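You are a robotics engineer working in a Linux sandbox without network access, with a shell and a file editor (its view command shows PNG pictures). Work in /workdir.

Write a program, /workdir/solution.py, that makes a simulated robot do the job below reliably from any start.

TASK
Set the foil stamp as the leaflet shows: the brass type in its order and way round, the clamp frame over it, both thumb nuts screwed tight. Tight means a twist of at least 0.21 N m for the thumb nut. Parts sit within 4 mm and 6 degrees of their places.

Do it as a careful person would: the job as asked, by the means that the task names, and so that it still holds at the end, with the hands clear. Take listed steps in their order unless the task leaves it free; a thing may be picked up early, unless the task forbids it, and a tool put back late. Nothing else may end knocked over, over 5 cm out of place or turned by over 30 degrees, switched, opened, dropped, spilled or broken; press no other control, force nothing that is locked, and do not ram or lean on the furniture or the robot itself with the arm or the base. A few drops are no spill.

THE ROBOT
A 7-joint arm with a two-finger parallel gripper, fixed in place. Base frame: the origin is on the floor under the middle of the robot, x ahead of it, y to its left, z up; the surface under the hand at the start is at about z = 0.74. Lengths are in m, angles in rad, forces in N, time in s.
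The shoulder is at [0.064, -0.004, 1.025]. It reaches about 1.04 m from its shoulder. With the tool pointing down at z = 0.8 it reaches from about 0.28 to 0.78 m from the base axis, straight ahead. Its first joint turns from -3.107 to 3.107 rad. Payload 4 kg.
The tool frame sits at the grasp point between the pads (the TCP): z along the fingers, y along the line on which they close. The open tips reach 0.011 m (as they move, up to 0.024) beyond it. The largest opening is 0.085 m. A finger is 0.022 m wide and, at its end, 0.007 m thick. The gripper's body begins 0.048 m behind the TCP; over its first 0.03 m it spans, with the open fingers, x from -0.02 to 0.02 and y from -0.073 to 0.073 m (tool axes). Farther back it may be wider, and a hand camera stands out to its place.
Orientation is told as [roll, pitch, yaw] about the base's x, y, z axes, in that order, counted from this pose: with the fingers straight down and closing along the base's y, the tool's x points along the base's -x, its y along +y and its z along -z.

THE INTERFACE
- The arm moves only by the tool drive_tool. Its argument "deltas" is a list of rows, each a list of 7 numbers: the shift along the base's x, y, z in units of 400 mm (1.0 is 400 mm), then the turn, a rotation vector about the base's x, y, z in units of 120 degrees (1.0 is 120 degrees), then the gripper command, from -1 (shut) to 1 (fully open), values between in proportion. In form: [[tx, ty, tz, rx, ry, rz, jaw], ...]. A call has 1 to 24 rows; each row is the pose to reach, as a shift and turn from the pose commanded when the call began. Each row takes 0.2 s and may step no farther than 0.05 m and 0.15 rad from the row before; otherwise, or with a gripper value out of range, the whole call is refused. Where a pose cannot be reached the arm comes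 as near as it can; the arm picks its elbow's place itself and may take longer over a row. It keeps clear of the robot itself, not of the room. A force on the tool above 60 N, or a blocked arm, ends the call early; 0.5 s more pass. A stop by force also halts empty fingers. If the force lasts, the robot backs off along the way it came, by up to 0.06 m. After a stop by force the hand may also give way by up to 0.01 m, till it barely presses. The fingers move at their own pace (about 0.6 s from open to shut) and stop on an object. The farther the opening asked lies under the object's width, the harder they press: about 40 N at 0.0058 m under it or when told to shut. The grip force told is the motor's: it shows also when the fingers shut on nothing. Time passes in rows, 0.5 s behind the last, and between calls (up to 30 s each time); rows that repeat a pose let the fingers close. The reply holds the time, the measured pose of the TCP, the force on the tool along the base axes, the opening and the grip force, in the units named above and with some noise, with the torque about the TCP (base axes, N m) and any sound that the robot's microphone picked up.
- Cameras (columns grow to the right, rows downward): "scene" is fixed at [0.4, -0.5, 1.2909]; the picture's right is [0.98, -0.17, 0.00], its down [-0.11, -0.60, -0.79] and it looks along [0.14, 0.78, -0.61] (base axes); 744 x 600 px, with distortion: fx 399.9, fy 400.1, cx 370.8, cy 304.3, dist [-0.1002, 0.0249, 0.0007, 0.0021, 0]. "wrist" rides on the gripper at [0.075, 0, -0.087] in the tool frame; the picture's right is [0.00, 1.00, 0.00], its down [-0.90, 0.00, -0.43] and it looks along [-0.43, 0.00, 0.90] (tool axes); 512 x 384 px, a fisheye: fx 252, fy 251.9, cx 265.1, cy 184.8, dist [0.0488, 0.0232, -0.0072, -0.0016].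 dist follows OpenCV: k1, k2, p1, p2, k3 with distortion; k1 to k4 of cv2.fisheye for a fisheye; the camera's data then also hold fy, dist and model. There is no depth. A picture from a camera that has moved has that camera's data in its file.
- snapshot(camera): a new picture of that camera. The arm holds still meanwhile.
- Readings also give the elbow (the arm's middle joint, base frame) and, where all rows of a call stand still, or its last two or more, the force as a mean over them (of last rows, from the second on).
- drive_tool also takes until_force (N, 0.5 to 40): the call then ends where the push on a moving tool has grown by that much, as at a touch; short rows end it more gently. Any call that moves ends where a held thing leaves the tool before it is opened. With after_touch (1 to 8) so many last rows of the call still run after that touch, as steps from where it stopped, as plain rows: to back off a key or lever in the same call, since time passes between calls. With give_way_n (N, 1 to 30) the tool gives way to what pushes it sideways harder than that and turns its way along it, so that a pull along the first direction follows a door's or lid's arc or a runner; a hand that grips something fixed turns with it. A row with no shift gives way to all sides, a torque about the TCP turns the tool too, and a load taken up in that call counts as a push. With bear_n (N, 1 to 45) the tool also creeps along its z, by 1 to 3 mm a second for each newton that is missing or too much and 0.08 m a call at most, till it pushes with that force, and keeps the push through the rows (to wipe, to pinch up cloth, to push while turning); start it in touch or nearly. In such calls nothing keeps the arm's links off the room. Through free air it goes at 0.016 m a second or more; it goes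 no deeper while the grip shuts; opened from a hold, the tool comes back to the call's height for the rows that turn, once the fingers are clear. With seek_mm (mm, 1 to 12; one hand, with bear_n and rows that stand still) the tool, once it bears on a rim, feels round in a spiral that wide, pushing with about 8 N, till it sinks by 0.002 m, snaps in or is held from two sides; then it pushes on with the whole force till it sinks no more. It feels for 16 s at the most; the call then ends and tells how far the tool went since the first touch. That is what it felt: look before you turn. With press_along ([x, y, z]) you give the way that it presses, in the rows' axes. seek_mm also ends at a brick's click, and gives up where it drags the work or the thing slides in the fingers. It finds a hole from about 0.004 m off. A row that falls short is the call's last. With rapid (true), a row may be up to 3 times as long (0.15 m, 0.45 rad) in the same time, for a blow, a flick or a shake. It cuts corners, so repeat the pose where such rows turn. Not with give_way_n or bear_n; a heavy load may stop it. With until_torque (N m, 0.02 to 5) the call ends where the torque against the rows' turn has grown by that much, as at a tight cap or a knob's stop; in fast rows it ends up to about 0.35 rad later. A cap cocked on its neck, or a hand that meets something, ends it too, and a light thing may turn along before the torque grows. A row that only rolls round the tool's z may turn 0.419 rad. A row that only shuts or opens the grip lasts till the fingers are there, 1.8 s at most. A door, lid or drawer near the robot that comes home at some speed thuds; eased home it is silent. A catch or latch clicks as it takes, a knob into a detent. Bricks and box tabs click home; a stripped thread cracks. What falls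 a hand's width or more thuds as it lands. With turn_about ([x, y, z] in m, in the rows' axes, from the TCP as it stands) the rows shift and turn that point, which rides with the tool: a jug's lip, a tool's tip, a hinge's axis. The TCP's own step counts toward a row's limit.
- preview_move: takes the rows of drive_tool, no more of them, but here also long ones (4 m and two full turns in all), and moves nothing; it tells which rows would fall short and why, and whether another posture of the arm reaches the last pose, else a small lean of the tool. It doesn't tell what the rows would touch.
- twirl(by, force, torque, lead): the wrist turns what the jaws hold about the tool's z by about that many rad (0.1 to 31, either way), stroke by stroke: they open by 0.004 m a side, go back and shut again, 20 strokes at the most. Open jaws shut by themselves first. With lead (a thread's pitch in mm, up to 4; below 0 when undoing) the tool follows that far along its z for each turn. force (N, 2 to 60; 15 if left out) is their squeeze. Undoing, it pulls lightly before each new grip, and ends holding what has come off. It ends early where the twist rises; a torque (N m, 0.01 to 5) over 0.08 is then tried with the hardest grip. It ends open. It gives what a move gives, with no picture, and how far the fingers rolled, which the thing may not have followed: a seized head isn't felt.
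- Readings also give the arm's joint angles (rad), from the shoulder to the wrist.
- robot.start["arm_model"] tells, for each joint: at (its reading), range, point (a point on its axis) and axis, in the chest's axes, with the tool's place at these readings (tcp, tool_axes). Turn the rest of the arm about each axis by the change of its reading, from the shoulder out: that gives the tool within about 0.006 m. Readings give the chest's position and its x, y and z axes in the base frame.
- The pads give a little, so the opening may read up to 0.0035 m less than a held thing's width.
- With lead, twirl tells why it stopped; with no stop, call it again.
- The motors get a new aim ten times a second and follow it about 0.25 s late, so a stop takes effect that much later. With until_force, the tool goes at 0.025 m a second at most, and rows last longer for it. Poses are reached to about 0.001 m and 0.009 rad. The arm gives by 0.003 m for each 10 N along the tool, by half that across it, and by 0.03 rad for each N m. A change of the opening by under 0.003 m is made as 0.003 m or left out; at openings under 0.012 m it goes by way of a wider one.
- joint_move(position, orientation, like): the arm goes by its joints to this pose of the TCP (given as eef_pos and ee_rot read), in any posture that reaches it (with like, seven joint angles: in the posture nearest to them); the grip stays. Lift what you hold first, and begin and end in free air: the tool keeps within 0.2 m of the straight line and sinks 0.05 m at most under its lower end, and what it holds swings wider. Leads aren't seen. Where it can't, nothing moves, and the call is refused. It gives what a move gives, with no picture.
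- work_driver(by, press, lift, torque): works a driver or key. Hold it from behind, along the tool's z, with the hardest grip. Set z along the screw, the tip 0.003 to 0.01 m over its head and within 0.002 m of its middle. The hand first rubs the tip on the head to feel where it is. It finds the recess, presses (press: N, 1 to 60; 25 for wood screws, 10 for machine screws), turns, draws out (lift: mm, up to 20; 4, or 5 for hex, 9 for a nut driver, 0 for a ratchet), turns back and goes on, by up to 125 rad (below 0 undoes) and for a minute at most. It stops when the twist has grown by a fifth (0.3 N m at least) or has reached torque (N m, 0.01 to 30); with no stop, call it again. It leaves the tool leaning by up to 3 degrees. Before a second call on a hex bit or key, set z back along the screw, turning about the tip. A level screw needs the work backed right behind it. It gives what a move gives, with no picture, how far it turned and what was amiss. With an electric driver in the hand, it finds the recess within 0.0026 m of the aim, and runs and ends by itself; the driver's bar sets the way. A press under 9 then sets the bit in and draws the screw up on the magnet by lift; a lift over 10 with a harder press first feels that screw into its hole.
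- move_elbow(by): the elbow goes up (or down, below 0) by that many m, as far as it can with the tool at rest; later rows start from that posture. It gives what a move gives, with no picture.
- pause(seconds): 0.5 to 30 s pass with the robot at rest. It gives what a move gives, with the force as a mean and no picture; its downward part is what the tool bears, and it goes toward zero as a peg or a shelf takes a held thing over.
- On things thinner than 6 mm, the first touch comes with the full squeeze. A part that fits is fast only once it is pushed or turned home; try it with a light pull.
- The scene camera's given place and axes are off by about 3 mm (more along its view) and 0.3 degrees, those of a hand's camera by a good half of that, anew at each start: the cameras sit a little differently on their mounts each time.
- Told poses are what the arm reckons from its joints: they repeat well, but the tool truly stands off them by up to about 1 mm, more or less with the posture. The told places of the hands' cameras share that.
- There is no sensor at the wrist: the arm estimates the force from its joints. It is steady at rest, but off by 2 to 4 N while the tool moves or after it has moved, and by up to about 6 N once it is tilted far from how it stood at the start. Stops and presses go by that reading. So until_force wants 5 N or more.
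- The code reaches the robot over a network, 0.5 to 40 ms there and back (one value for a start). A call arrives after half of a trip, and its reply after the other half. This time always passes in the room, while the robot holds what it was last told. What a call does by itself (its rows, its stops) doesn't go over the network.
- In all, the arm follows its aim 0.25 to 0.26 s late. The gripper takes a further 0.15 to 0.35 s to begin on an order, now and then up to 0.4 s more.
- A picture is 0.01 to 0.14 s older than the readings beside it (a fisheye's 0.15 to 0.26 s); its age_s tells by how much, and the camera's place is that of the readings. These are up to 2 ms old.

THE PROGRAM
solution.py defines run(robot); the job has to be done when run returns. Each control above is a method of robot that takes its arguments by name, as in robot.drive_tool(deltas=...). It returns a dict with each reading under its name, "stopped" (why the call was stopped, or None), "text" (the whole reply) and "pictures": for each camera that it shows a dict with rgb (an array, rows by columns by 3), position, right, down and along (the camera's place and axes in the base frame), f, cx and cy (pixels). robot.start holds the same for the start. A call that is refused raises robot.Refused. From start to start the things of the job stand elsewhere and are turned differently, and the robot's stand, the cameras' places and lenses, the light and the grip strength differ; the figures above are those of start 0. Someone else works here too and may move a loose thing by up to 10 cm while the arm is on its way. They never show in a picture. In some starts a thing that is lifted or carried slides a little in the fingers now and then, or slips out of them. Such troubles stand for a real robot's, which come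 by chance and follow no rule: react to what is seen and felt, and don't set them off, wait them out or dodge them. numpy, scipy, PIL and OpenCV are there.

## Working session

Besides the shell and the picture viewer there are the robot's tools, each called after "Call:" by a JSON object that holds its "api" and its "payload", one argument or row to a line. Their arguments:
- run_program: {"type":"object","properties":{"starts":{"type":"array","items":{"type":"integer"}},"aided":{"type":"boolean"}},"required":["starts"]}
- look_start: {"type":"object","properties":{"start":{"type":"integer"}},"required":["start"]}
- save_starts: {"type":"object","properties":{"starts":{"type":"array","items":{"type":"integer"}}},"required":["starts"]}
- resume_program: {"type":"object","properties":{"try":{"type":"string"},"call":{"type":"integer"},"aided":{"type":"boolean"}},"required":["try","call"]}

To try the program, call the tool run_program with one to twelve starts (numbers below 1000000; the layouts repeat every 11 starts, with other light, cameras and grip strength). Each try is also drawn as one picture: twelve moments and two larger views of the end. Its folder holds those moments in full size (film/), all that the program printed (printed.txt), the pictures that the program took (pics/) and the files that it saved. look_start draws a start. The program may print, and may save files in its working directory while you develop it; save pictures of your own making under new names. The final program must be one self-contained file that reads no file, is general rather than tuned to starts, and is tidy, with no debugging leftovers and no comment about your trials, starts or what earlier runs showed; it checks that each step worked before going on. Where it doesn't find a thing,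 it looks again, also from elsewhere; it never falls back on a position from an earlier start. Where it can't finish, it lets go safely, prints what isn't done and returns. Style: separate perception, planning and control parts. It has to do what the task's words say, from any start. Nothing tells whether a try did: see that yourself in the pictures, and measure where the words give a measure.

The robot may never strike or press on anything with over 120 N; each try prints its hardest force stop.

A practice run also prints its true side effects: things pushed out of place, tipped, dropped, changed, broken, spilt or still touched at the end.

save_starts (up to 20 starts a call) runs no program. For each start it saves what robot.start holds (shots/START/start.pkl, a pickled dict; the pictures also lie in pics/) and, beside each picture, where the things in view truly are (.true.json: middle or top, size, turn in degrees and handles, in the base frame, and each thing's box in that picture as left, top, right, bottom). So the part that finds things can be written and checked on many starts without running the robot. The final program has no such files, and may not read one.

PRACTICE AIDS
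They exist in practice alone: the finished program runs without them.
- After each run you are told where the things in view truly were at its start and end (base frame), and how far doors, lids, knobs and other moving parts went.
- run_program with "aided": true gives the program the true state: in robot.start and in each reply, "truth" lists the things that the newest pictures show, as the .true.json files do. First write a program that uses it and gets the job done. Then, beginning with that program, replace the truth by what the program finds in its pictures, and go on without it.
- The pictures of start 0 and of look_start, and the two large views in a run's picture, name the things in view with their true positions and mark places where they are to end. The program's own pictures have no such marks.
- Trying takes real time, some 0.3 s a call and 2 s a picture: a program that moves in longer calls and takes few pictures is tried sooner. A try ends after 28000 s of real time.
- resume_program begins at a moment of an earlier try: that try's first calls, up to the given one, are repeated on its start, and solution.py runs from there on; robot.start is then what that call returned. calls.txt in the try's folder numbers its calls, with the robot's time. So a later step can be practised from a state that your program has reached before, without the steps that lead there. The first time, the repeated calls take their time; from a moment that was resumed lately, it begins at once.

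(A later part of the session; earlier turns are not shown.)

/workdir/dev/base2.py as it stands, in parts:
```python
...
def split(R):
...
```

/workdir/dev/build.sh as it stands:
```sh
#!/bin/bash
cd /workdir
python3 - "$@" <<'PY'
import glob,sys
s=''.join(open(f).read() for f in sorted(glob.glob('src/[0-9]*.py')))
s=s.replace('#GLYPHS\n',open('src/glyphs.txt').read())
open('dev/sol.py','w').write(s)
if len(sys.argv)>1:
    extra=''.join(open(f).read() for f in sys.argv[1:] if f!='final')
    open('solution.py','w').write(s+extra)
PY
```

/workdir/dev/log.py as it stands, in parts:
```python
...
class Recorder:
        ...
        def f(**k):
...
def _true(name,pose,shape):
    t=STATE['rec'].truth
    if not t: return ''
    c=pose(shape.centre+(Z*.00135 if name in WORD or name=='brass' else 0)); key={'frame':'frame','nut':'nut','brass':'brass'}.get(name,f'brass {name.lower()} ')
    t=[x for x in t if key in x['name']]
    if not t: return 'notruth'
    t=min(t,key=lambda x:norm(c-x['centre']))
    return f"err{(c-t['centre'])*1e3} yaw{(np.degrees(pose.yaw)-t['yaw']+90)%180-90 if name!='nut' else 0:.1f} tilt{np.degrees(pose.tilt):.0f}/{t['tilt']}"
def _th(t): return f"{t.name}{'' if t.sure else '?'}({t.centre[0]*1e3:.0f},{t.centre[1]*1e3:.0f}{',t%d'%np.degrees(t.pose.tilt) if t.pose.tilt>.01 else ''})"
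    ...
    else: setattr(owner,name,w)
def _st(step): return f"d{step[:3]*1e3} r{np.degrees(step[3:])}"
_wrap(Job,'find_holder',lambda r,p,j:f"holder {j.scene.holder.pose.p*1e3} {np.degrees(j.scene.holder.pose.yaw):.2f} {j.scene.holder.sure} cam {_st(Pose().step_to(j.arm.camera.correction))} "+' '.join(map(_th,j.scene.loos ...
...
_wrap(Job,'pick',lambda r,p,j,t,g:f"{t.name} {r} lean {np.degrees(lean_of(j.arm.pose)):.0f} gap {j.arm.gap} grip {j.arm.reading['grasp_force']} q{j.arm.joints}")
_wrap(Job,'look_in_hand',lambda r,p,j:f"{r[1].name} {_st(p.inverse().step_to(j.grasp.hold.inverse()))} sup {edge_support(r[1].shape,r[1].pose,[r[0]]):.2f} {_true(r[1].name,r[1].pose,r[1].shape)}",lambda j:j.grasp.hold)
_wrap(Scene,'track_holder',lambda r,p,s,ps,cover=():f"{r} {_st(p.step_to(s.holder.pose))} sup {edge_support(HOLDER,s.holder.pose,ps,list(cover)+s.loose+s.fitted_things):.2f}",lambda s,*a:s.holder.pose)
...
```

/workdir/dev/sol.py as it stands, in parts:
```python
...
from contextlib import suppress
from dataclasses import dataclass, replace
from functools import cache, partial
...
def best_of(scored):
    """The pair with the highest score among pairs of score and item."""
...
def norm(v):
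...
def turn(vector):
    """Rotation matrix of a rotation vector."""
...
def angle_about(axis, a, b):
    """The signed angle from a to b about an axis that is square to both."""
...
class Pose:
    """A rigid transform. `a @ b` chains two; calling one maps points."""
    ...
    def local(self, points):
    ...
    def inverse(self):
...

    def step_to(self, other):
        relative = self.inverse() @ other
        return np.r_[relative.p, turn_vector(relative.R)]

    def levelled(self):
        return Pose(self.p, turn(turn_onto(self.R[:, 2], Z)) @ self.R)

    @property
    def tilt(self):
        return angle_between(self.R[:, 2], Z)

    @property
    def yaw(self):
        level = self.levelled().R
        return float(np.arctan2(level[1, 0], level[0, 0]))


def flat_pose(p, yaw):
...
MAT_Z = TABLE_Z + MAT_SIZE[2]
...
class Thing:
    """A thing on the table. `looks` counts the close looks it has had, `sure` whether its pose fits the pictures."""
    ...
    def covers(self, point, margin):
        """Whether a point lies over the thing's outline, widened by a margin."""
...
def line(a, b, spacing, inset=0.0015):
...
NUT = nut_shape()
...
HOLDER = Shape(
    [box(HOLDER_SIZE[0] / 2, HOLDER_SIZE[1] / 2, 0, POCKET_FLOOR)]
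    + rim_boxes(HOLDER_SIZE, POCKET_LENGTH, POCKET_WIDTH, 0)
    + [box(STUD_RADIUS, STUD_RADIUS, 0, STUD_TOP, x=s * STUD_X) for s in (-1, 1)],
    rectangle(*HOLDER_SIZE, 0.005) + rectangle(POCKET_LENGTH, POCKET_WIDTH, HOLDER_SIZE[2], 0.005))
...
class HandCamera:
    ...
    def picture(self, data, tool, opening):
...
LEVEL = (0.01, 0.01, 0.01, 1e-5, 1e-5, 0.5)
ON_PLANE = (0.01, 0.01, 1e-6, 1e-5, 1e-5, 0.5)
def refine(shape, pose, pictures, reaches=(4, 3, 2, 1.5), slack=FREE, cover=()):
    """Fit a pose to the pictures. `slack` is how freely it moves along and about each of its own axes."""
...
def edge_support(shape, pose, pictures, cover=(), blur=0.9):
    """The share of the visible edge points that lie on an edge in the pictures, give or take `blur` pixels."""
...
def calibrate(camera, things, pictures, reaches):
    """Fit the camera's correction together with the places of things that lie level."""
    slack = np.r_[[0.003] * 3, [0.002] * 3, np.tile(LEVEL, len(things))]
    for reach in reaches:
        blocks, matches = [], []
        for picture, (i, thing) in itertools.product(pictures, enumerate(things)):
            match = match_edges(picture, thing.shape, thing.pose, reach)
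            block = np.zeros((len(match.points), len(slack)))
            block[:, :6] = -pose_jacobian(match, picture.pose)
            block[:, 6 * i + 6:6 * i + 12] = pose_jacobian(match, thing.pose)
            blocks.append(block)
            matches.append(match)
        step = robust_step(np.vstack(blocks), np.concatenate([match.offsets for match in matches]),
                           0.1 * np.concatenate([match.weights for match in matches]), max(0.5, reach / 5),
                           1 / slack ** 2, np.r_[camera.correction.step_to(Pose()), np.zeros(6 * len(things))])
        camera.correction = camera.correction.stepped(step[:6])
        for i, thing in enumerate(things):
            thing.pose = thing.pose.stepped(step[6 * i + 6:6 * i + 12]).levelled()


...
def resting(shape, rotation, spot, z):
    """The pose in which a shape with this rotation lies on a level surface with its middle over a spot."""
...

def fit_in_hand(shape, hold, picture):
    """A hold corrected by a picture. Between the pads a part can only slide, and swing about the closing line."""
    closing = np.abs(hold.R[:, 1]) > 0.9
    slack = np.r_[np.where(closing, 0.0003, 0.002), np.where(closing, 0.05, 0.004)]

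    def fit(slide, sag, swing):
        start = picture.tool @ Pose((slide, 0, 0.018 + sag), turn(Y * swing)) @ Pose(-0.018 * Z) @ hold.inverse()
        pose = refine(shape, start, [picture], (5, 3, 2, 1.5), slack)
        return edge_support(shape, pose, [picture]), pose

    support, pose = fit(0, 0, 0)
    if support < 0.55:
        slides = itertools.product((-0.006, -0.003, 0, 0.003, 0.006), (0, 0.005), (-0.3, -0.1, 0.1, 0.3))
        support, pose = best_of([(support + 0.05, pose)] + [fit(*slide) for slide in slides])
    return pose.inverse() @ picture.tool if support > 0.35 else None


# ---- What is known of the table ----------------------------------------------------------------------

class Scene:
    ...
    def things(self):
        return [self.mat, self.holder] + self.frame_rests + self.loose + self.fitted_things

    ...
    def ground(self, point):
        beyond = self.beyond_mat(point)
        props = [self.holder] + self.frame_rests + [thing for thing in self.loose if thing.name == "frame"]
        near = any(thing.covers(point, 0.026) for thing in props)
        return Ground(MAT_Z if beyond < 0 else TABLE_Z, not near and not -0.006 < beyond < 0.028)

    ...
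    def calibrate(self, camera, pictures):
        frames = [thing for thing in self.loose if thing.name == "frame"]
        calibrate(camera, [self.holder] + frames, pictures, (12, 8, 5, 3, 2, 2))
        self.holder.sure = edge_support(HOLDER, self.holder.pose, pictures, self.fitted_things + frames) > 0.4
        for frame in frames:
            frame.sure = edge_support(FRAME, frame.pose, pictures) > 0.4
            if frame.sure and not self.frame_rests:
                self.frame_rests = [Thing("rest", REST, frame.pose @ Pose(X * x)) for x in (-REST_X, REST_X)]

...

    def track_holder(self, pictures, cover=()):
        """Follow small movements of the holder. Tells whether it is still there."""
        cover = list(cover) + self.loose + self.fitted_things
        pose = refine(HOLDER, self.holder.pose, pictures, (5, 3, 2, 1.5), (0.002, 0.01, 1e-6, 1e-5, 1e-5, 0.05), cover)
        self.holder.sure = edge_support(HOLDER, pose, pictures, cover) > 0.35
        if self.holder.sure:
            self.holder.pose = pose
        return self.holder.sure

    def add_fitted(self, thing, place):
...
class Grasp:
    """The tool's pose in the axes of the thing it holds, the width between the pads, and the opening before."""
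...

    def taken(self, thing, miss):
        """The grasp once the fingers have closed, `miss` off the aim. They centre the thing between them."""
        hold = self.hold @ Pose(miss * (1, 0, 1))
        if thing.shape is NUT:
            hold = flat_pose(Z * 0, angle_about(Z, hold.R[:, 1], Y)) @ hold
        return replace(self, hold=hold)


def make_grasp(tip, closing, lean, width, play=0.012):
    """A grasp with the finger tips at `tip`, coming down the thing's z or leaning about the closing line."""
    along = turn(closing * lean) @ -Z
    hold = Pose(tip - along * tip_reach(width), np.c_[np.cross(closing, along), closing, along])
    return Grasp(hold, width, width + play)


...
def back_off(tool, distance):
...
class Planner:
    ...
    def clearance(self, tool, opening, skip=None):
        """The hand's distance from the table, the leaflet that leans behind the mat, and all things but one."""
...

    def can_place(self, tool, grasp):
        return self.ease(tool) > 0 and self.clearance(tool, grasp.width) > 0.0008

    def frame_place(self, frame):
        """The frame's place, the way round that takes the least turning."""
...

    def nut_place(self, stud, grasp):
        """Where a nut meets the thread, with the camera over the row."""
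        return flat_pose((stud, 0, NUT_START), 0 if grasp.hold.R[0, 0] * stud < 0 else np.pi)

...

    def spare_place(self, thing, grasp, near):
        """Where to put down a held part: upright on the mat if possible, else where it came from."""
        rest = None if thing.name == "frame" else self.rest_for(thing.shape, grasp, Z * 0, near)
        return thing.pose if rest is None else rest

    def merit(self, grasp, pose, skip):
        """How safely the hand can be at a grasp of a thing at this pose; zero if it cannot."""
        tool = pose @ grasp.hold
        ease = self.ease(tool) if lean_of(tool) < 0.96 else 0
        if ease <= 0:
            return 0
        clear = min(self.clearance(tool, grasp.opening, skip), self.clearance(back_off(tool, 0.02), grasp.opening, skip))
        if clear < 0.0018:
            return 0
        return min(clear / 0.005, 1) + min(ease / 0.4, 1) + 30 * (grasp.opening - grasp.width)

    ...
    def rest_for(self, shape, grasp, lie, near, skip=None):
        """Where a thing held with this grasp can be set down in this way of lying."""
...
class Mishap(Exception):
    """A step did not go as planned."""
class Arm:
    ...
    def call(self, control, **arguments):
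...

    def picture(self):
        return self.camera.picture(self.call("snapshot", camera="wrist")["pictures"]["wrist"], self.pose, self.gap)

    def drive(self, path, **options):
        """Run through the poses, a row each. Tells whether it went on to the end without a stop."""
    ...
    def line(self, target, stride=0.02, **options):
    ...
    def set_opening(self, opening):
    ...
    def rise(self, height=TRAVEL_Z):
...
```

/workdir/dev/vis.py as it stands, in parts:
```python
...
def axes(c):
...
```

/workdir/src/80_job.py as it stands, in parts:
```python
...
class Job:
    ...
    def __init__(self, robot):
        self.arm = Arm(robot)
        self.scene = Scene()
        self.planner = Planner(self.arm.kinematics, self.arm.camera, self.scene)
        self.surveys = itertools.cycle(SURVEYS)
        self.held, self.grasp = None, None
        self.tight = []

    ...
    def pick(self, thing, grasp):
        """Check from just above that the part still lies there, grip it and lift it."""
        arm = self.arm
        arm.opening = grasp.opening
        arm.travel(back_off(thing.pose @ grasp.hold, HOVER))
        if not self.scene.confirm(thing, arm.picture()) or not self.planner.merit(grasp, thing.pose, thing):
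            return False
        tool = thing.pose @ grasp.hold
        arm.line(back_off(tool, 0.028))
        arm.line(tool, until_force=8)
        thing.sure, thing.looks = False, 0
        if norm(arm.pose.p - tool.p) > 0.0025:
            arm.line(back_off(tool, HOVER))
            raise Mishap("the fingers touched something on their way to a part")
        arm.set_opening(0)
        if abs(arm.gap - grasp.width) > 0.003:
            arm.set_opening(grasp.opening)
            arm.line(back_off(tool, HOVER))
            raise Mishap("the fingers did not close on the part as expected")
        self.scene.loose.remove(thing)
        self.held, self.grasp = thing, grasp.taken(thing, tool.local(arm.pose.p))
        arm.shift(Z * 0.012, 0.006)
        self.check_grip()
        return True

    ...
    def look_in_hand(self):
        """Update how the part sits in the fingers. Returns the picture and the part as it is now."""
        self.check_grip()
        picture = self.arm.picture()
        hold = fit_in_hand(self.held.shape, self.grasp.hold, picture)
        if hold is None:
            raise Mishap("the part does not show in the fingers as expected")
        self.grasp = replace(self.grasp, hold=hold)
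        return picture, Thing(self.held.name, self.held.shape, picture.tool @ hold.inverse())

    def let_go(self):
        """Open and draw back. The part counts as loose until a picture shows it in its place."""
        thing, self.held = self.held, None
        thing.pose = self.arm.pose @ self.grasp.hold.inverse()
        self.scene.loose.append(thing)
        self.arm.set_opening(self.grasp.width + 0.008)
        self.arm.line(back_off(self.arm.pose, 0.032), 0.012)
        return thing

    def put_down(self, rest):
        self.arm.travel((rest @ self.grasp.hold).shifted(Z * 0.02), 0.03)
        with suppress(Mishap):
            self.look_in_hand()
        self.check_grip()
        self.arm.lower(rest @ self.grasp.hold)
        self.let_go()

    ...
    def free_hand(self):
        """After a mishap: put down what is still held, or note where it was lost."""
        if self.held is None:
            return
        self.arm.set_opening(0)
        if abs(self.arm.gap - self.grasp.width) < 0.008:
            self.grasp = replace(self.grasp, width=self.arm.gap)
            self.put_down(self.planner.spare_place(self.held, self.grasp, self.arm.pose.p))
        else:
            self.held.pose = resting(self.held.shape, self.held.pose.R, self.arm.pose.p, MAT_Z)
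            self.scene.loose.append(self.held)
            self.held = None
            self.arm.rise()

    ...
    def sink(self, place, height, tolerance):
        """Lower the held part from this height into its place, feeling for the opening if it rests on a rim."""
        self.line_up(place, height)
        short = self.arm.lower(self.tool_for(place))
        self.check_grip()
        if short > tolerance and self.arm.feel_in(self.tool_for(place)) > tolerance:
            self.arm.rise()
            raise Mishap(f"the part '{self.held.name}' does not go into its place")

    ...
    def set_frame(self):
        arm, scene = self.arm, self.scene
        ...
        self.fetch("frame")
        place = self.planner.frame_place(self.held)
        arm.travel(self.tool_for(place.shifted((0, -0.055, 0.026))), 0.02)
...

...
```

```bash
cd /workdir && python3 - <<'E'
def sub(p,*pairs):
    s=open(p).read()
    for a,b in zip(pairs[::2],pairs[1::2]):
        assert s.count(a)==1,(p,a,s.count(a)); s=s.replace(a,b)
    open(p,'w').write(s)
open('dev/ed.py','w').write('''def sub(p,*pairs):
    p=[f for f in __import__('glob').glob('/workdir/src/*')+__import__('glob').glob('/workdir/dev/*') if f.split('/')[-1].startswith(p)][0]
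    s=open(p).read()
    for a,b in zip(pairs[::2],pairs[1::2]):
        if isinstance(a,tuple):
            assert s.count(a[0])==1,(p,a,s.count(a[0])); i=s.index(a[0]); j=s.index(a[1],i+1); s=s[:i]+b+s[j:]
        else:
            assert s.count(a)==1,(p,a,s.count(a)); s=s.replace(a,b)
    open(p,'w').write(s)
''')
E
cat > /tmp/e.py <<'E'
from ed import sub
sub('30_','''    """Fit the camera's correction together with the places of things that lie level."""
    slack = np.r_[[0.003] * 3, [0.002] * 3, np.tile(LEVEL, len(things))]''','''    """Fit the camera's correction together with the places of level things. The first one's height is known."""
    slack = np.r_[[0.003] * 3, [0.002] * 3, ON_PLANE, np.tile(LEVEL, len(things) - 1)]''')
sub('40_',("def fit_in_hand","# ---- What is known"),'''class HeldPart:
    """A part between the pads, and the tool's pose in its axes.

    One picture tells the distance of a part only roughly. So the height at which it was gripped is taken from
    the touch, and changed only when a picture differs clearly from the one before.
    """

    def __init__(self, thing, hold, width):
        self.thing, self.hold, self.width = thing, hold, width
        self.seen = None

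    def fit(self, picture):
        """The part in the tool's axes. Between the pads it can only slide, and swing about the closing line."""
        shape, last = self.thing.shape, self.seen or self.hold.inverse()
        closing = np.abs(self.hold.R[:, 1]) > 0.9
        slack = np.r_[np.where(closing, 0.0003, 0.002), np.where(closing, 0.05, 0.004)]

        def attempt(slide, sag, swing):
            start = picture.tool @ Pose((slide, 0, 0.018 + sag), turn(Y * swing)) @ Pose(-0.018 * Z) @ last
            pose = refine(shape, start, [picture], (5, 3, 2, 1.5), slack)
            return edge_support(shape, pose, [picture]), pose

        support, pose = attempt(0, 0, 0)
        if support < 0.55:
            slides = itertools.product((-0.006, -0.003, 0, 0.003, 0.006), (0, 0.005), (-0.3, -0.1, 0.1, 0.3))
            support, pose = best_of([(support + 0.05, pose)] + [attempt(*slide) for slide in slides])
        return picture.tool.inverse() @ pose if support > 0.35 else None

    def update(self, picture):
        """Follow the part in a picture. Returns it as it is now, or None if it does not show."""
        shape, now = self.thing.shape, self.fit(picture)
        if now is None:
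            return None
        self.seen = self.seen or now
        moved = self.seen.step_to(now)
        if norm(now(shape.centre) - self.seen(shape.centre)) > 0.0013 or norm(moved[3:]) > 0.15 / (1 + 120 * shape.size[0]):
            self.hold, self.seen = self.hold @ self.seen @ now.inverse(), now
        pose = refine(shape, picture.tool @ self.hold.inverse(), [picture], (3, 2, 1.5), (0.01, 0.01, 1e-6, 1e-5, 1e-5, 0.01))
        self.hold = pose.inverse() @ picture.tool
        return Thing(self.thing.name, shape, pose)


''',
"        return [self.mat, self.holder] + self.frame_rests + self.loose + self.fitted_things",
"        return [self.mat, self.holder] + self.frame_rests + self.frames + self.small_parts + self.fitted_things",
'''    @property
    def small_parts(self):''','''    @property
    def frames(self):
        return [thing for thing in self.loose if thing.name == "frame"]

    @property
    def small_parts(self):''',
'''        props = [self.holder] + self.frame_rests + [thing for thing in self.loose if thing.name == "frame"]
        near = any(thing.covers(point, 0.026) for thing in props)''','''        near = any(thing.covers(point, 0.026) for thing in [self.holder] + self.frame_rests + self.frames)''',
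'''        frames = [thing for thing in self.loose if thing.name == "frame"]
        calibrate(camera, [self.holder] + frames, pictures, (12, 8, 5, 3, 2, 2))
        self.holder.sure = edge_support(HOLDER, self.holder.pose, pictures, self.fitted_things + frames) > 0.4
        for frame in frames:''','''        calibrate(camera, [self.holder] + self.frames, pictures, (12, 8, 5, 3, 2, 2))
        self.holder.sure = edge_support(HOLDER, self.holder.pose, pictures, self.fitted_things + self.frames) > 0.4
        for frame in self.frames:''')
sub('50_',("\n    def taken(self","\n\ndef make_grasp"),'''
    def taken(self, thing, miss):
        """The thing once the fingers have closed, `miss` off the aim. They centre it between them."""
        hold = self.hold @ Pose(miss * (1, 0, 1))
        if thing.shape is NUT:
            hold = flat_pose(Z * 0, angle_about(Z, hold.R[:, 1], Y)) @ hold
        return HeldPart(thing, hold, self.width)
''',
"def can_place(self, tool, grasp):","def can_place(self, tool, held):","self.clearance(tool, grasp.width) > 0.0008","self.clearance(tool, held.width) > 0.0008",
"def nut_place(self, stud, grasp):","def nut_place(self, stud, held):","0 if grasp.hold.R[0, 0] * stud","0 if held.hold.R[0, 0] * stud",
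("    def spare_place","    def merit"),'''    def spare_place(self, held, near):
        """Where to put down a held part: upright on the mat if possible, else where it came from."""
        grasp = Grasp(held.hold, held.width, held.width + 0.008)
        rest = None if held.thing.name == "frame" else self.rest_for(held.thing.shape, grasp, Z * 0, near)
        return rest or held.thing.pose

''')
sub('70_','''    def picture(self):
''','''    def picture(self):
        """A picture lags behind the readings, so the arm comes to rest first."""
        self.reading = self.call("pause", seconds=0.5)
''')
s=open('/workdir/src/80_job.py').read()
s=s.replace("self.held, self.grasp = None, None","self.held = None").replace("self.held, self.grasp = thing, grasp.taken(thing, tool.local(arm.pose.p))\n","self.held = grasp.taken(thing, tool.local(arm.pose.p))\n        self.look_in_hand()\n")
s=s.replace("self.grasp = replace(self.grasp, width=self.arm.gap)","self.held.width = self.arm.gap").replace("spare_place(self.held, self.grasp,","spare_place(self.held,")
s=s.replace("frame_place(self.held)","frame_place(self.held.thing)").replace("self.held.name}","self.held.thing.name}")
open('/workdir/src/80_job.py','w').write(s)
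sub('80_',("        hold = fit_in_hand","    def put_down"),'''        part = self.held.update(picture)
        if part is None:
            raise Mishap("the part does not show in the fingers as expected")
        return picture, part

    def drop_claim(self, pose):
        """Count the held part as loose again, at this pose, until a picture tells more."""
        thing, self.held = self.held.thing, None
        thing.pose = pose
        self.scene.loose.append(thing)
        return thing

    def let_go(self):
        opening = self.held.width + 0.008
        thing = self.drop_claim(self.arm.pose @ self.held.hold.inverse())
        self.arm.set_opening(opening)
        self.arm.line(back_off(self.arm.pose, 0.032), 0.012)
        return thing

''',
("            self.held.pose = resting","            self.arm.rise()"),'''            self.drop_claim(resting(self.held.thing.shape, self.held.thing.pose.R, self.arm.pose.p, MAT_Z))
''',
'''            thing, self.held = self.held, None
            scene.loose.append(thing)
            scene.add_fitted(thing, place)''','''            scene.add_fitted(self.drop_claim(scene.holder.pose @ place), place)''')
s=open('/workdir/src/80_job.py').read().replace("self.grasp","self.held"); open('/workdir/src/80_job.py','w').write(s)
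sub('10_',"dataclass, replace","dataclass")
sub('log.py',"j.grasp.hold.inverse()))} sup","j.held.hold.inverse()))} free {_st(j.held.seen.step_to(j.held.fit(r[0])))} bias {_st(j.held.hold.inverse().step_to(j.held.seen))} sup","lambda j:j.grasp.hold","lambda j:j.held.hold",
'''f"d{step[:3]*1e3} r{np.degrees(step[3:])}"''','''"d[%.1f %.1f %.1f]r[%.1f %.1f %.1f]"%(*step[:3]*1e3,*np.degrees(step[3:]))''',
'''err{(c-t['centre'])*1e3}''','''err{np.round((c-t['centre'])*1e3,1)}''')
E
./py /tmp/e.py && dev/build.sh final dev/log.py && python3 -c "import solution"
```

```text
(no output)
```

Call:
{"api": "run_program", "payload": {
  "starts": [7,2],
  "aided": true
}}

```text
start 7: the program ran to its end; ended at 1084 s after 507 calls; force stops 0; side effects: none; picture: runs/014_start7/film.png
truly, at the start (base frame, m): brass heart type middle [0.72, 0.289, 0.76], turned -172.0 degrees; brass y type middle [0.638, 0.407, 0.76], turned 33.0 degrees; brass r type middle [0.613, -0.182, 0.76], turned 104.0 degrees; brass e type middle [0.515, 0.283, 0.76], turned 41.0 degrees; brass k type middle [0.656, -0.279, 0.752], turned -136.0 degrees; brass a type middle [0.755, -0.079, 0.76], turned -23.0 degrees; brass b type middle [0.624, 0.331, 0.76], turned -69.0 degrees; clamp frame middle [0.537, 0.1, 0.758], turned -90.0 degrees; thumb nut middle [0.549, -0.069, 0.754], turned 150.0 degrees; thumb nut middle [0.482, -0.203, 0.754], turned 89.0 degrees; type work board middle [0.622, 0.1, 0.748], turned -90.0 degrees
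truly, at the end (base frame, m): brass heart type middle [0.642, 0.167, 0.768], turned -91.0 degrees; brass y type middle [0.643, 0.139, 0.768], turned -90.0 degrees; brass r type middle [0.642, 0.117, 0.768], turned -90.0 degrees; brass e type middle [0.643, 0.097, 0.768], turned -90.0 degrees; brass k type middle [0.643, 0.077, 0.768], turned -90.0 degrees; brass a type middle [0.642, 0.053, 0.768], turned -90.0 degrees; brass b type middle [0.642, 0.031, 0.768], turned -90.0 degrees; clamp frame middle [0.643, 0.1, 0.764], turned -90.0 degrees; thumb nut middle [0.642, -0.019, 0.772], turned -116.0 degrees; thumb nut middle [0.642, 0.221, 0.772], turned 91.0 degrees; type holder middle [0.642, 0.101, 0.763], turned -90.0 degrees; type work board middle [0.622, 0.1, 0.748], turned -90.0 degrees; foil stamp leaflet middle [0.899, 0.078, 0.873], turned -90.0 degrees
The stamp is set and both thumb nuts are tight.

start 2: the program ran to its end; ended at 1174 s after 563 calls; force stops 0; side effects: none; picture: runs/014_start2/film.png
truly, at the start (base frame, m): brass heart type middle [0.728, 0.075, 0.76], turned 6.0 degrees; brass y type middle [0.584, 0.283, 0.76], turned -20.0 degrees; brass r type middle [0.696, -0.235, 0.76], turned -117.0 degrees; brass e type middle [0.549, 0.347, 0.76], turned -170.0 degrees; brass k type middle [0.574, -0.238, 0.76], turned -99.0 degrees; brass a type middle [0.589, -0.112, 0.76], turned 148.0 degrees; brass b type middle [0.713, 0.413, 0.76], turned 166.0 degrees; clamp frame middle [0.537, 0.1, 0.758], turned -90.0 degrees; thumb nut middle [0.343, -0.035, 0.746], turned -93.0 degrees; thumb nut middle [0.422, -0.141, 0.746], turned -139.0 degrees
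truly, at the end (base frame, m): brass heart type middle [0.642, 0.166, 0.768], turned -90.0 degrees; brass y type middle [0.643, 0.139, 0.768], turned -90.0 degrees; brass r type middle [0.642, 0.117, 0.768], turned -90.0 degrees; brass e type middle [0.643, 0.097, 0.768], turned -90.0 degrees; brass k type middle [0.643, 0.077, 0.768], turned -90.0 degrees; brass a type middle [0.643, 0.053, 0.768], turned -90.0 degrees; brass b type middle [0.643, 0.03, 0.768], turned -90.0 degrees; clamp frame middle [0.643, 0.1, 0.764], turned -90.0 degrees; thumb nut middle [0.642, 0.22, 0.772], turned 33.0 degrees; thumb nut middle [0.642, -0.02, 0.772], turned -42.0 degrees; type holder middle [0.642, 0.1, 0.763], turned -90.0 degrees; type work board middle [0.622, 0.1, 0.748], turned -90.0 degrees; foil stamp leaflet middle [0.889, 0.094, 0.873], turned -91.0 degrees
Trouble: the type has slid too far in the fingers.
The stamp is set and both thumb nuts are tight.
```

```bash
cd /workdir; grep -v "move_elbow\|examine\|pick" runs/014_start2/trace.txt | cut -c1-190 | sed 's/look_in_hand/hand/;s/track_holder/track/'; grep -h leaflet shots/2/pics/*true.json | grep -o '"name": "foil[^}]*'
```

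```text
[2 t=11] joint_move  [0.55, 0.627, -0.044, 1.211, -0.154, 1.199, 1.035] None
[42 t=67] find_holder holder [642.05 100.21 748.  ] -89.84 True cam d[-0.6 -0.1 1.6]r[0.0 -0.0 0.0] frame(537,100) heart?(728,76) B?(712,414) R?(696,-234) K?(573,-238) A?(589,-114) Y?(584,28
[82 t=129] confirm B True d[-0.1 0.0 0.0]r[-0.0 0.0 0.5] sup 0.90 err[0.1 0.4 0. ] yaw0.6 tilt0/0
[87 t=134] hand B d[0.4 0.0 0.0]r[0.0 0.0 0.0] free d[-0.1 -0.0 0.3]r[-0.0 0.0 0.0] bias d[-0.8 -0.0 2.6]r[-0.0 0.9 0.0] sup 0.83 err[-0.3  0.4 -1. ] yaw-0.2 tilt0/1
[92 t=141] hand B d[0.0 -0.0 0.0]r[-0.0 0.0 0.1] free d[-0.0 -0.0 0.5]r[0.0 -0.1 0.0] bias d[-0.8 -0.0 2.6]r[-0.0 0.9 -0.0] sup 0.83 err[ 0.3  0.3 -1.3] yaw-0.1 tilt0/1
[94 t=144] lower -0.8 d[0.1 0.1 1.0]r[-0.2 -0.3 0.0] F[-0.9, 1.0, 1.5]
[96 t=146] put_down at [522.48 280.77 748.  ] tilt 0
[110 t=168] confirm B True d[0.1 0.4 0.0]r[0.0 -0.0 -0.2] sup 0.90 err[-0.3 -0.1  0. ] yaw0.5 tilt0/0
[115 t=173] hand B d[0.6 0.1 0.0]r[-0.0 -0.0 0.1] free d[-0.1 -0.0 0.2]r[-0.0 -0.1 0.0] bias d[-1.1 -0.0 1.8]r[-0.0 -0.6 -0.1] sup 0.90 err[-0.1  0.3  0.2] yaw0.5 tilt0/0
[120 t=180] hand B d[-0.0 0.0 0.0]r[0.0 -0.0 -0.0] free d[0.5 0.0 -0.8]r[-0.0 0.1 0.0] bias d[-1.1 -0.1 1.8]r[-0.0 -0.6 -0.1] sup 0.90 err[-0.1 -0.9  0.1] yaw0.1 tilt0/1
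[120 t=180] track True d[-0.4 -0.2 0.0]r[0.0 -0.0 -0.1] sup 0.91
[125 t=186] hand B d[-0.0 0.0 0.0]r[0.0 0.0 -0.0] free d[0.0 0.0 -0.5]r[-0.0 0.8 0.0] bias d[-1.1 -0.1 1.8]r[-0.0 -0.6 -0.0] sup 0.91 err[ 0.8 -0.3  0.4] yaw0.1 tilt0/0
[125 t=186] track True d[0.5 0.2 -0.0]r[0.0 -0.0 0.1] sup 0.90
[127 t=190] lower 0.2 d[0.6 0.4 -0.2]r[-0.0 -0.2 -0.0] F[-0.4, 3.7, 1.1]
[133 t=195] track True d[-1.2 -0.2 -0.0]r[0.0 0.0 0.0] sup 0.92
[133 t=195] measure_fitted B True [1.11 0.49]
[146 t=213] confirm A True d[0.1 0.2 0.0]r[-0.0 -0.0 0.2] sup 0.91 err[-0.4  0.1  0. ] yaw0.4 tilt0/0
[151 t=217] hand A d[0.6 0.1 0.0]r[-0.0 0.0 0.0] free d[-0.2 0.0 0.3]r[0.0 -0.1 -0.0] bias d[-1.6 0.0 2.3]r[0.0 -0.4 -0.0] sup 0.83 err[-0.8  0.2 -0. ] yaw0.6 tilt0/0
[157 t=226] hand A d[-0.1 -0.0 0.0]r[0.0 0.0 0.0] free d[0.3 -0.0 -0.4]r[-0.0 -0.1 0.0] bias d[-1.5 0.0 2.3]r[0.0 -0.4 -0.1] sup 0.88 err[ 0.5 -0.5  0.2] yaw-0.2 tilt0/0
[157 t=226] track True d[0.4 0.2 -0.0]r[0.0 -0.0 -0.0] sup 0.92
[164 t=234] hand A d[0.1 0.1 0.0]r[0.0 -0.0 0.0] free d[-0.3 -0.0 0.3]r[-0.0 0.0 0.0] bias d[-1.6 -0.0 2.3]r[0.0 -0.4 -0.1] sup 0.82 err[ 0.7 -1.1 -0.3] yaw-0.1 tilt0/1
[164 t=234] track True d[0.1 0.3 -0.0]r[0.0 -0.0 0.0] sup 0.88
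[169 t=243] lower -0.1 d[0.1 0.1 0.1]r[0.1 -0.0 -0.2] F[0.6, -0.3, 2.1]
[175 t=248] track True d[0.4 -0.3 0.0]r[0.0 -0.0 -0.1] sup 0.93
[175 t=248] measure_fitted A True [0.38 0.88]
[189 t=270] confirm K True d[0.2 0.4 0.0]r[-0.0 0.0 0.2] sup 0.85 err[ 0.3 -0.1  0. ] yaw0.8 tilt0/0
[194 t=275] hand K d[0.6 0.2 0.0]r[-0.0 0.0 0.1] free d[-0.1 -0.0 0.1]r[-0.0 -0.0 0.1] bias d[-1.2 -0.1 1.1]r[-0.1 0.9 -0.1] sup 0.81 err[ 0.2 -0.7 -0.1] yaw-0.1 tilt0/0
[198 t=280] hand K d[0.1 0.0 0.0]r[0.0 0.0 0.0] free d[-0.2 0.0 0.6]r[-0.0 -0.8 0.1] bias d[-1.3 -0.1 1.1]r[-0.1 0.9 -0.1] sup 0.81 err[ 0.5 -1.3  0.1] yaw-0.1 tilt0/0
[198 t=280] track True d[0.1 -0.1 -0.0]r[0.0 0.0 -0.0] sup 0.92
[204 t=287] hand K d[-0.7 -0.0 1.2]r[-0.0 -0.7 0.1] free d[-0.1 -0.0 0.2]r[-0.0 -0.1 0.0] bias d[-1.2 -0.1 1.1]r[-0.1 0.9 -0.2] sup 0.82 err[0.1 0.5 1.5] yaw0.1 tilt1/0
[204 t=287] track True d[-0.2 0.2 -0.0]r[0.0 -0.0 -0.0] sup 0.91
[209 t=295] lower 1.3 d[-0.2 0.2 -1.3]r[0.1 0.1 -0.1] F[0.0, 0.9, 1.1]
[215 t=300] track True d[0.2 -0.3 -0.0]r[0.0 0.0 -0.1] sup 0.93
[215 t=300] measure_fitted K True [0.06 0.91]
[228 t=319] confirm E True d[0.0 0.0 0.0]r[-0.0 0.0 0.5] sup 0.87 err[-0.2 -0.1  0. ] yaw0.4 tilt0/0
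[233 t=324] hand E d[0.7 0.3 0.0]r[-0.0 0.0 0.1] free d[-0.2 -0.0 0.1]r[-0.0 0.1 0.0] bias d[-1.7 -0.1 1.6]r[-0.1 1.1 -0.1] sup 0.87 err[-0.6 -0.6 -0. ] yaw0.4 tilt0/0
[237 t=329] hand E d[-0.1 -0.0 0.0]r[-0.0 0.0 0.0] free d[0.4 0.0 -0.0]r[-0.0 -1.2 0.0] bias d[-1.7 -0.1 1.6]r[-0.1 1.1 -0.1] sup 0.90 err[ 0.  -0.5  0.5] yaw-0.0 tilt0/1
[237 t=329] track True d[-0.3 -0.0 0.0]r[0.0 0.0 -0.0] sup 0.93
[242 t=335] hand E d[-0.0 0.0 0.0]r[-0.0 0.0 0.1] free d[0.2 0.0 0.1]r[-0.0 -0.8 0.0] bias d[-1.6 -0.1 1.6]r[-0.1 1.1 -0.2] sup 0.88 err[ 0.9 -1.5 -0.2] yaw0.1 tilt0/0
[242 t=335] track True d[0.3 0.4 -0.0]r[0.0 -0.0 0.0] sup 0.91
[247 t=342] lower -0.1 d[0.4 -0.3 0.1]r[-0.0 -0.1 -0.1] F[0.0, -0.1, 4.2]
[253 t=348] track True d[-0.1 -0.2 0.0]r[0.0 -0.0 -0.0] sup 0.94
[253 t=348] measure_fitted E True [0.59 0.56]
[266 t=370] confirm R True d[0.1 0.2 0.0]r[-0.0 0.0 0.0] sup 0.91 err[ 0.2 -0.2  0. ] yaw0.5 tilt0/0
[271 t=374] hand R d[0.7 0.0 0.0]r[-0.0 0.0 0.5] free d[-0.2 -0.0 0.2]r[-0.0 0.1 0.1] bias d[-1.5 -0.0 1.4]r[-0.0 1.0 -0.4] sup 0.85 err[ 0.2 -0.6 -0. ] yaw-0.2 tilt0/0
[275 t=380] hand R d[-0.5 0.0 1.1]r[-0.0 -0.7 0.3] free d[-0.1 -0.0 0.2]r[-0.0 -0.1 0.0] bias d[-1.5 -0.1 1.4]r[-0.0 1.0 -0.6] sup 0.84 err[-0.  -0.2  0.9] yaw0.3 tilt1/0
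[275 t=380] track True d[-0.1 -0.1 0.0]r[0.0 -0.0 0.0] sup 0.93
[282 t=389] hand R d[-0.0 0.0 0.0]r[-0.0 0.0 0.1] free d[-0.5 -0.0 0.5]r[-0.0 0.2 0.0] bias d[-1.5 -0.1 1.4]r[-0.0 1.0 -0.8] sup 0.82 err[-0.1  0.2  1.1] yaw0.1 tilt0/1
[282 t=389] track True d[-0.0 0.1 0.0]r[0.0 -0.0 0.0] sup 0.92
[287 t=397] lower 1.2 d[-0.3 0.3 -1.2]r[0.1 0.2 -0.1] F[-0.3, -0.2, 1.0]
[293 t=402] track True d[0.1 -0.0 0.0]r[0.0 -0.0 -0.0] sup 0.94
[293 t=402] measure_fitted R True [0.33 0.34]
[304 t=420] joint_move  [0.532, 0.757, 0.021, 0.946, -0.012, 1.44, -0.518] None
[316 t=431] search frame(536,101) heart?(728,79) Y?(585,287) nut?(424,-141) nut?(346,-35)
[331 t=461] confirm Y True d[0.6 0.1 0.0]r[0.0 -0.0 0.4] sup 0.88 err[ 0.6 -0.1  0. ] yaw-0.2 tilt0/0
[336 t=465] hand Y d[0.1 0.2 0.0]r[-0.0 0.0 0.0] free d[0.1 0.0 -0.0]r[-0.0 -0.3 0.0] bias d[1.4 0.1 -0.1]r[-0.1 -3.2 -0.0] sup 0.86 err[ 1.2 -0.5  0. ] yaw-0.2 tilt1/0
[340 t=470] hand Y d[-2.4 -0.1 2.1]r[-0.0 2.1 0.2] free d[-0.5 -0.0 0.6]r[-0.0 0.3 0.0] bias d[1.3 0.1 -0.1]r[-0.1 -3.2 -0.2] sup 0.77 err[-0.2  1.   1.7] yaw0.5 tilt2/1
[340 t=470] track True d[0.7 0.2 -0.0]r[0.0 -0.0 0.1] sup 0.87
[340 t=470] can_place ease 0.84 [('holder(642,100)', np.float64(1.1)), ('R?(643,115)', np.float64(0.8))]
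[340 t=470] MISHAP set_type the type has slid too far in the fingers
[345 t=479] hand Y d[-0.0 0.1 -0.0]r[0.0 -0.0 0.0] free d[-0.9 -0.0 -0.0]r[0.0 2.1 0.0] bias d[1.3 0.1 -0.1]r[-0.1 -3.2 -0.2] sup 0.88 err[ 0.4 -1.6  2.1] yaw0.1 tilt0/2
[347 t=482] lower 2.7 d[0.0 -0.4 -2.7]r[-0.1 -0.1 -0.1] F[-0.6, -0.8, 2.1]
[349 t=484] put_down at [522.49 300.77 748.  ] tilt 0
[362 t=505] confirm Y True d[1.1 -0.1 0.0]r[0.0 0.0 0.6] sup 0.85 err[0.3 0.4 0. ] yaw0.2 tilt0/0
[367 t=510] hand Y d[0.0 0.2 0.0]r[0.0 0.0 -0.1] free d[-0.2 0.0 0.4]r[0.0 -0.2 -0.0] bias d[-1.8 -0.0 1.9]r[-0.0 0.8 0.1] sup 0.80 err[0.5 0.5 0. ] yaw0.4 tilt0/0
[372 t=519] hand Y d[-0.0 -0.0 0.0]r[0.0 0.0 -0.2] free d[0.1 0.0 0.6]r[-0.0 -1.4 -0.0] bias d[-1.8 -0.0 1.9]r[-0.0 0.8 0.2] sup 0.78 err[ 0.1 -0.7 -0.3] yaw-0.4 tilt0/0
[372 t=519] track True d[-0.4 -0.0 -0.0]r[0.0 -0.0 -0.0] sup 0.89
[377 t=524] hand Y d[0.0 -0.0 0.0]r[-0.0 0.0 -0.0] free d[-0.3 0.0 0.8]r[0.0 -0.7 -0.0] bias d[-1.8 -0.0 1.9]r[-0.0 0.8 0.2] sup 0.81 err[-0.1 -1.5  0. ] yaw0.0 tilt0/0
[377 t=524] track True d[0.3 0.2 -0.0]r[0.0 -0.0 0.1] sup 0.89
[382 t=532] lower -0.1 d[-0.6 0.2 0.1]r[0.0 0.0 0.2] F[-0.8, 1.7, 1.0]
[388 t=537] track True d[-0.4 -0.4 -0.0]r[0.0 -0.0 -0.1] sup 0.91
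[388 t=537] measure_fitted Y True [-0.05  0.47]
[400 t=554] confirm heart True d[-0.4 -0.1 0.0]r[-0.0 0.0 -0.3] sup 0.85 err[-0.4  0.2  0. ] yaw-0.3 tilt0/0
[405 t=558] hand heart d[-0.1 -0.0 0.0]r[-0.0 -0.0 -0.1] free d[0.3 0.0 0.4]r[-0.0 -0.0 -0.0] bias d[1.7 0.0 2.4]r[-0.0 -0.2 0.1] sup 0.74 err[-0.5  0.4  0.1] yaw-0.4 tilt0/0
[410 t=565] hand heart d[0.0 0.1 0.0]r[-0.0 -0.0 0.1] free d[0.2 -0.0 0.1]r[-0.0 -0.1 -0.0] bias d[1.6 -0.0 2.4]r[-0.0 -0.2 -0.0] sup 0.80 err[-0.2  0.1  0.5] yaw0.4 tilt0/0
[410 t=565] track True d[-0.2 0.2 0.0]r[0.0 0.0 0.1] sup 0.84
[417 t=574] hand heart d[-0.2 -0.0 0.0]r[-0.0 0.0 0.1] free d[0.5 0.0 0.4]r[0.0 -0.5 0.0] bias d[1.8 0.0 2.4]r[-0.0 -0.2 -0.1] sup 0.68 err[0.  0.2 0.7] yaw0.0 tilt0/0
[417 t=574] track True d[-1.6 0.2 0.0]r[-0.0 0.0 -0.1] sup 0.81
[420 t=578] lower 0.0 d[0.1 0.5 -0.0]r[0.1 -0.1 0.1] F[0.8, 0.1, 1.3]
[424 t=582] track True d[2.1 -0.1 0.0]r[0.0 -0.0 0.0] sup 0.84
[424 t=582] measure_fitted heart True [-3.63 -0.06]
[431 t=592] track True d[-0.5 -0.1 0.0]r[0.0 0.0 -0.0] sup 0.88
[431 t=592] measure_fitted B True [0.45 0.45]
[431 t=592] measure_fitted A True [0.91 0.62]
[431 t=592] measure_fitted K True [0.34 0.72]
[431 t=592] measure_fitted E True [-0.1   0.39]
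[431 t=592] measure_fitted R True [0.24 0.33]
[431 t=592] measure_fitted Y True [-0.77  0.31]
[431 t=592] measure_fitted heart True [-3.11 -0.11]
[435 t=600] confirm frame True d[-0.7 -0.4 0.0]r[-0.0 -0.0 0.1] sup 0.82 err[-0.2 -0.   0.2] yaw0.1 tilt0/0
[440 t=605] hand frame d[-0.3 0.3 -0.0]r[-0.0 0.0 0.1] free d[-0.0 0.0 -0.0]r[-0.0 0.0 0.0] bias d[-0.0 -0.0 -0.3]r[-0.0 0.4 -0.0] sup 0.75 err[-0.2  0.2 -0.5] yaw0.2 tilt0/0
[444 t=609] hand frame d[0.4 -0.1 0.0]r[0.0 0.0 -0.1] free d[0.5 -0.1 0.3]r[-0.0 0.1 -0.0] bias d[-0.4 0.1 -0.3]r[-0.0 0.4 0.1] sup 0.75 err[ 0.4 -0.  -0.3] yaw0.1 tilt0/0
[444 t=609] track True d[0.0 -0.2 -0.0]r[-0.0 0.0 0.1] sup 0.98
[447 t=612] hand frame d[-0.1 0.1 -0.0]r[-0.0 -0.0 -0.0] free d[0.3 0.0 -0.6]r[-0.1 0.1 -0.0] bias d[-0.4 0.1 -0.3]r[-0.0 0.4 0.1] sup 0.70 err[ 0.1 -0.4 -0.2] yaw-0.0 tilt0/0
[453 t=620] lower 1.4 d[0.4 -0.6 -1.4]r[-0.0 -0.0 0.3] F[-1.7, 0.4, 0.7]
[462 t=633] track True d[0.0 0.3 0.0]r[0.0 0.0 -0.0] sup 0.96
[462 t=633] measure_fitted frame True [0.56 0.65]
[476 t=653] confirm nut True d[0.1 0.1 0.0]r[-0.0 -0.0 -0.0] sup 0.83 err[-0.4 -0.3  0.2] yaw0.0 tilt0/0
[481 t=657] hand nut d[0.2 0.2 -0.0]r[-0.0 0.0 -0.0] free d[0.8 0.0 -0.8]r[-0.0 -0.9 -0.0] bias d[0.7 -0.0 -0.8]r[-0.0 -0.4 -0.0] sup 0.81 err[-0.8 -0.4  0.5] yaw0.0 tilt1/1
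[486 t=664] hand nut d[0.0 0.0 -0.0]r[0.0 0.0 0.0] free d[0.3 -0.0 -0.5]r[-0.0 0.1 -0.0] bias d[0.6 -0.0 -0.8]r[-0.0 -0.4 -0.0] sup 0.71 err[ 0.2 -0.1 -0.4] yaw0.0 tilt0/1
[486 t=664] track True d[-0.0 -0.1 0.0]r[-0.0 -0.0 -0.1] sup 0.97
[488 t=668] lower 0.2 d[-0.5 0.1 -0.2]r[-0.1 -0.1 -0.1] F[-0.2, 0.4, 0.5]
[489 t=716] twirl 12 0.32 -> (12.008, False) z 0.7984 None
[491 t=775] twirl 12 0.32 -> (12.008, False) z 0.7941 None
[493 t=824] twirl 12 0.32 -> (12.008, False) z 0.7928 None
[495 t=850] STOP twirl the twist at the wrist rose to the torque asked for
[495 t=850] twirl 12 0.32 -> (2.042, True) z 0.7916 the twist at the wrist rose to the torque asked for
[497 t=863] STOP twirl the twist at the wrist rose to the torque asked for
[497 t=863] twirl 12 0.32 -> (0.035, True) z 0.7916 the twist at the wrist rose to the torque asked for
[499 t=875] STOP twirl the twist at the wrist rose to the torque asked for
[499 t=875] twirl 0.8 0.42 -> (0.017, True) z 0.7928 the twist at the wrist rose to the torque asked for
[509 t=888] measure_nut True 18.4 [([0.74, 0.752], -93.0), ([0.766, 0.779], -42.0)]
[525 t=913] confirm nut True d[0.2 -0.1 -0.0]r[0.0 0.0 -0.0] sup 0.84 err[ 0.2 -0.1  0.2] yaw0.0 tilt0/0
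[530 t=917] hand nut d[0.2 -0.0 0.0]r[0.0 -0.0 0.0] free d[0.1 -0.0 -0.1]r[0.0 -0.2 0.0] bias d[-0.0 0.0 0.1]r[0.0 -0.2 0.0] sup 0.81 err[-0.3  0.2  0.2] yaw0.0 tilt0/2
[536 t=928] hand nut d[0.0 0.0 -0.0]r[0.0 -0.0 -0.0] free d[0.6 0.1 -0.7]r[0.0 -0.5 0.0] bias d[-0.1 -0.0 0.1]r[0.0 -0.2 0.0] sup 0.80 err[0.2 0.5 0.2] yaw0.0 tilt0/2
[536 t=928] track True d[-0.0 0.4 0.0]r[-0.0 0.0 0.0] sup 0.97
[541 t=936] lower 0.3 d[-0.1 0.4 -0.3]r[0.3 -0.1 -0.3] F[-1.2, -1.3, 0.1]
[542 t=994] twirl 12 0.32 -> (12.008, False) z 0.7972 None
[544 t=1054] twirl 12 0.32 -> (12.008, False) z 0.7954 None
[546 t=1113] twirl 12 0.32 -> (12.008, False) z 0.7934 None
[548 t=1132] STOP twirl the twist at the wrist rose to the torque asked for
[548 t=1132] twirl 12 0.32 -> (2.164, True) z 0.7925 the twist at the wrist rose to the torque asked for
[550 t=1144] STOP twirl the twist at the wrist rose to the torque asked for
[550 t=1144] twirl 12 0.32 -> (0.035, True) z 0.7915 the twist at the wrist rose to the torque asked for
[552 t=1160] twirl 0.8 0.42 -> (0.803, False) z 0.7924 None
[562 t=1172] measure_nut True 18.498085956369305 [([0.766, 0.779], 33.0), ([0.766, 0.779], -42.0)]
[563 t=1174] cpu 21
```

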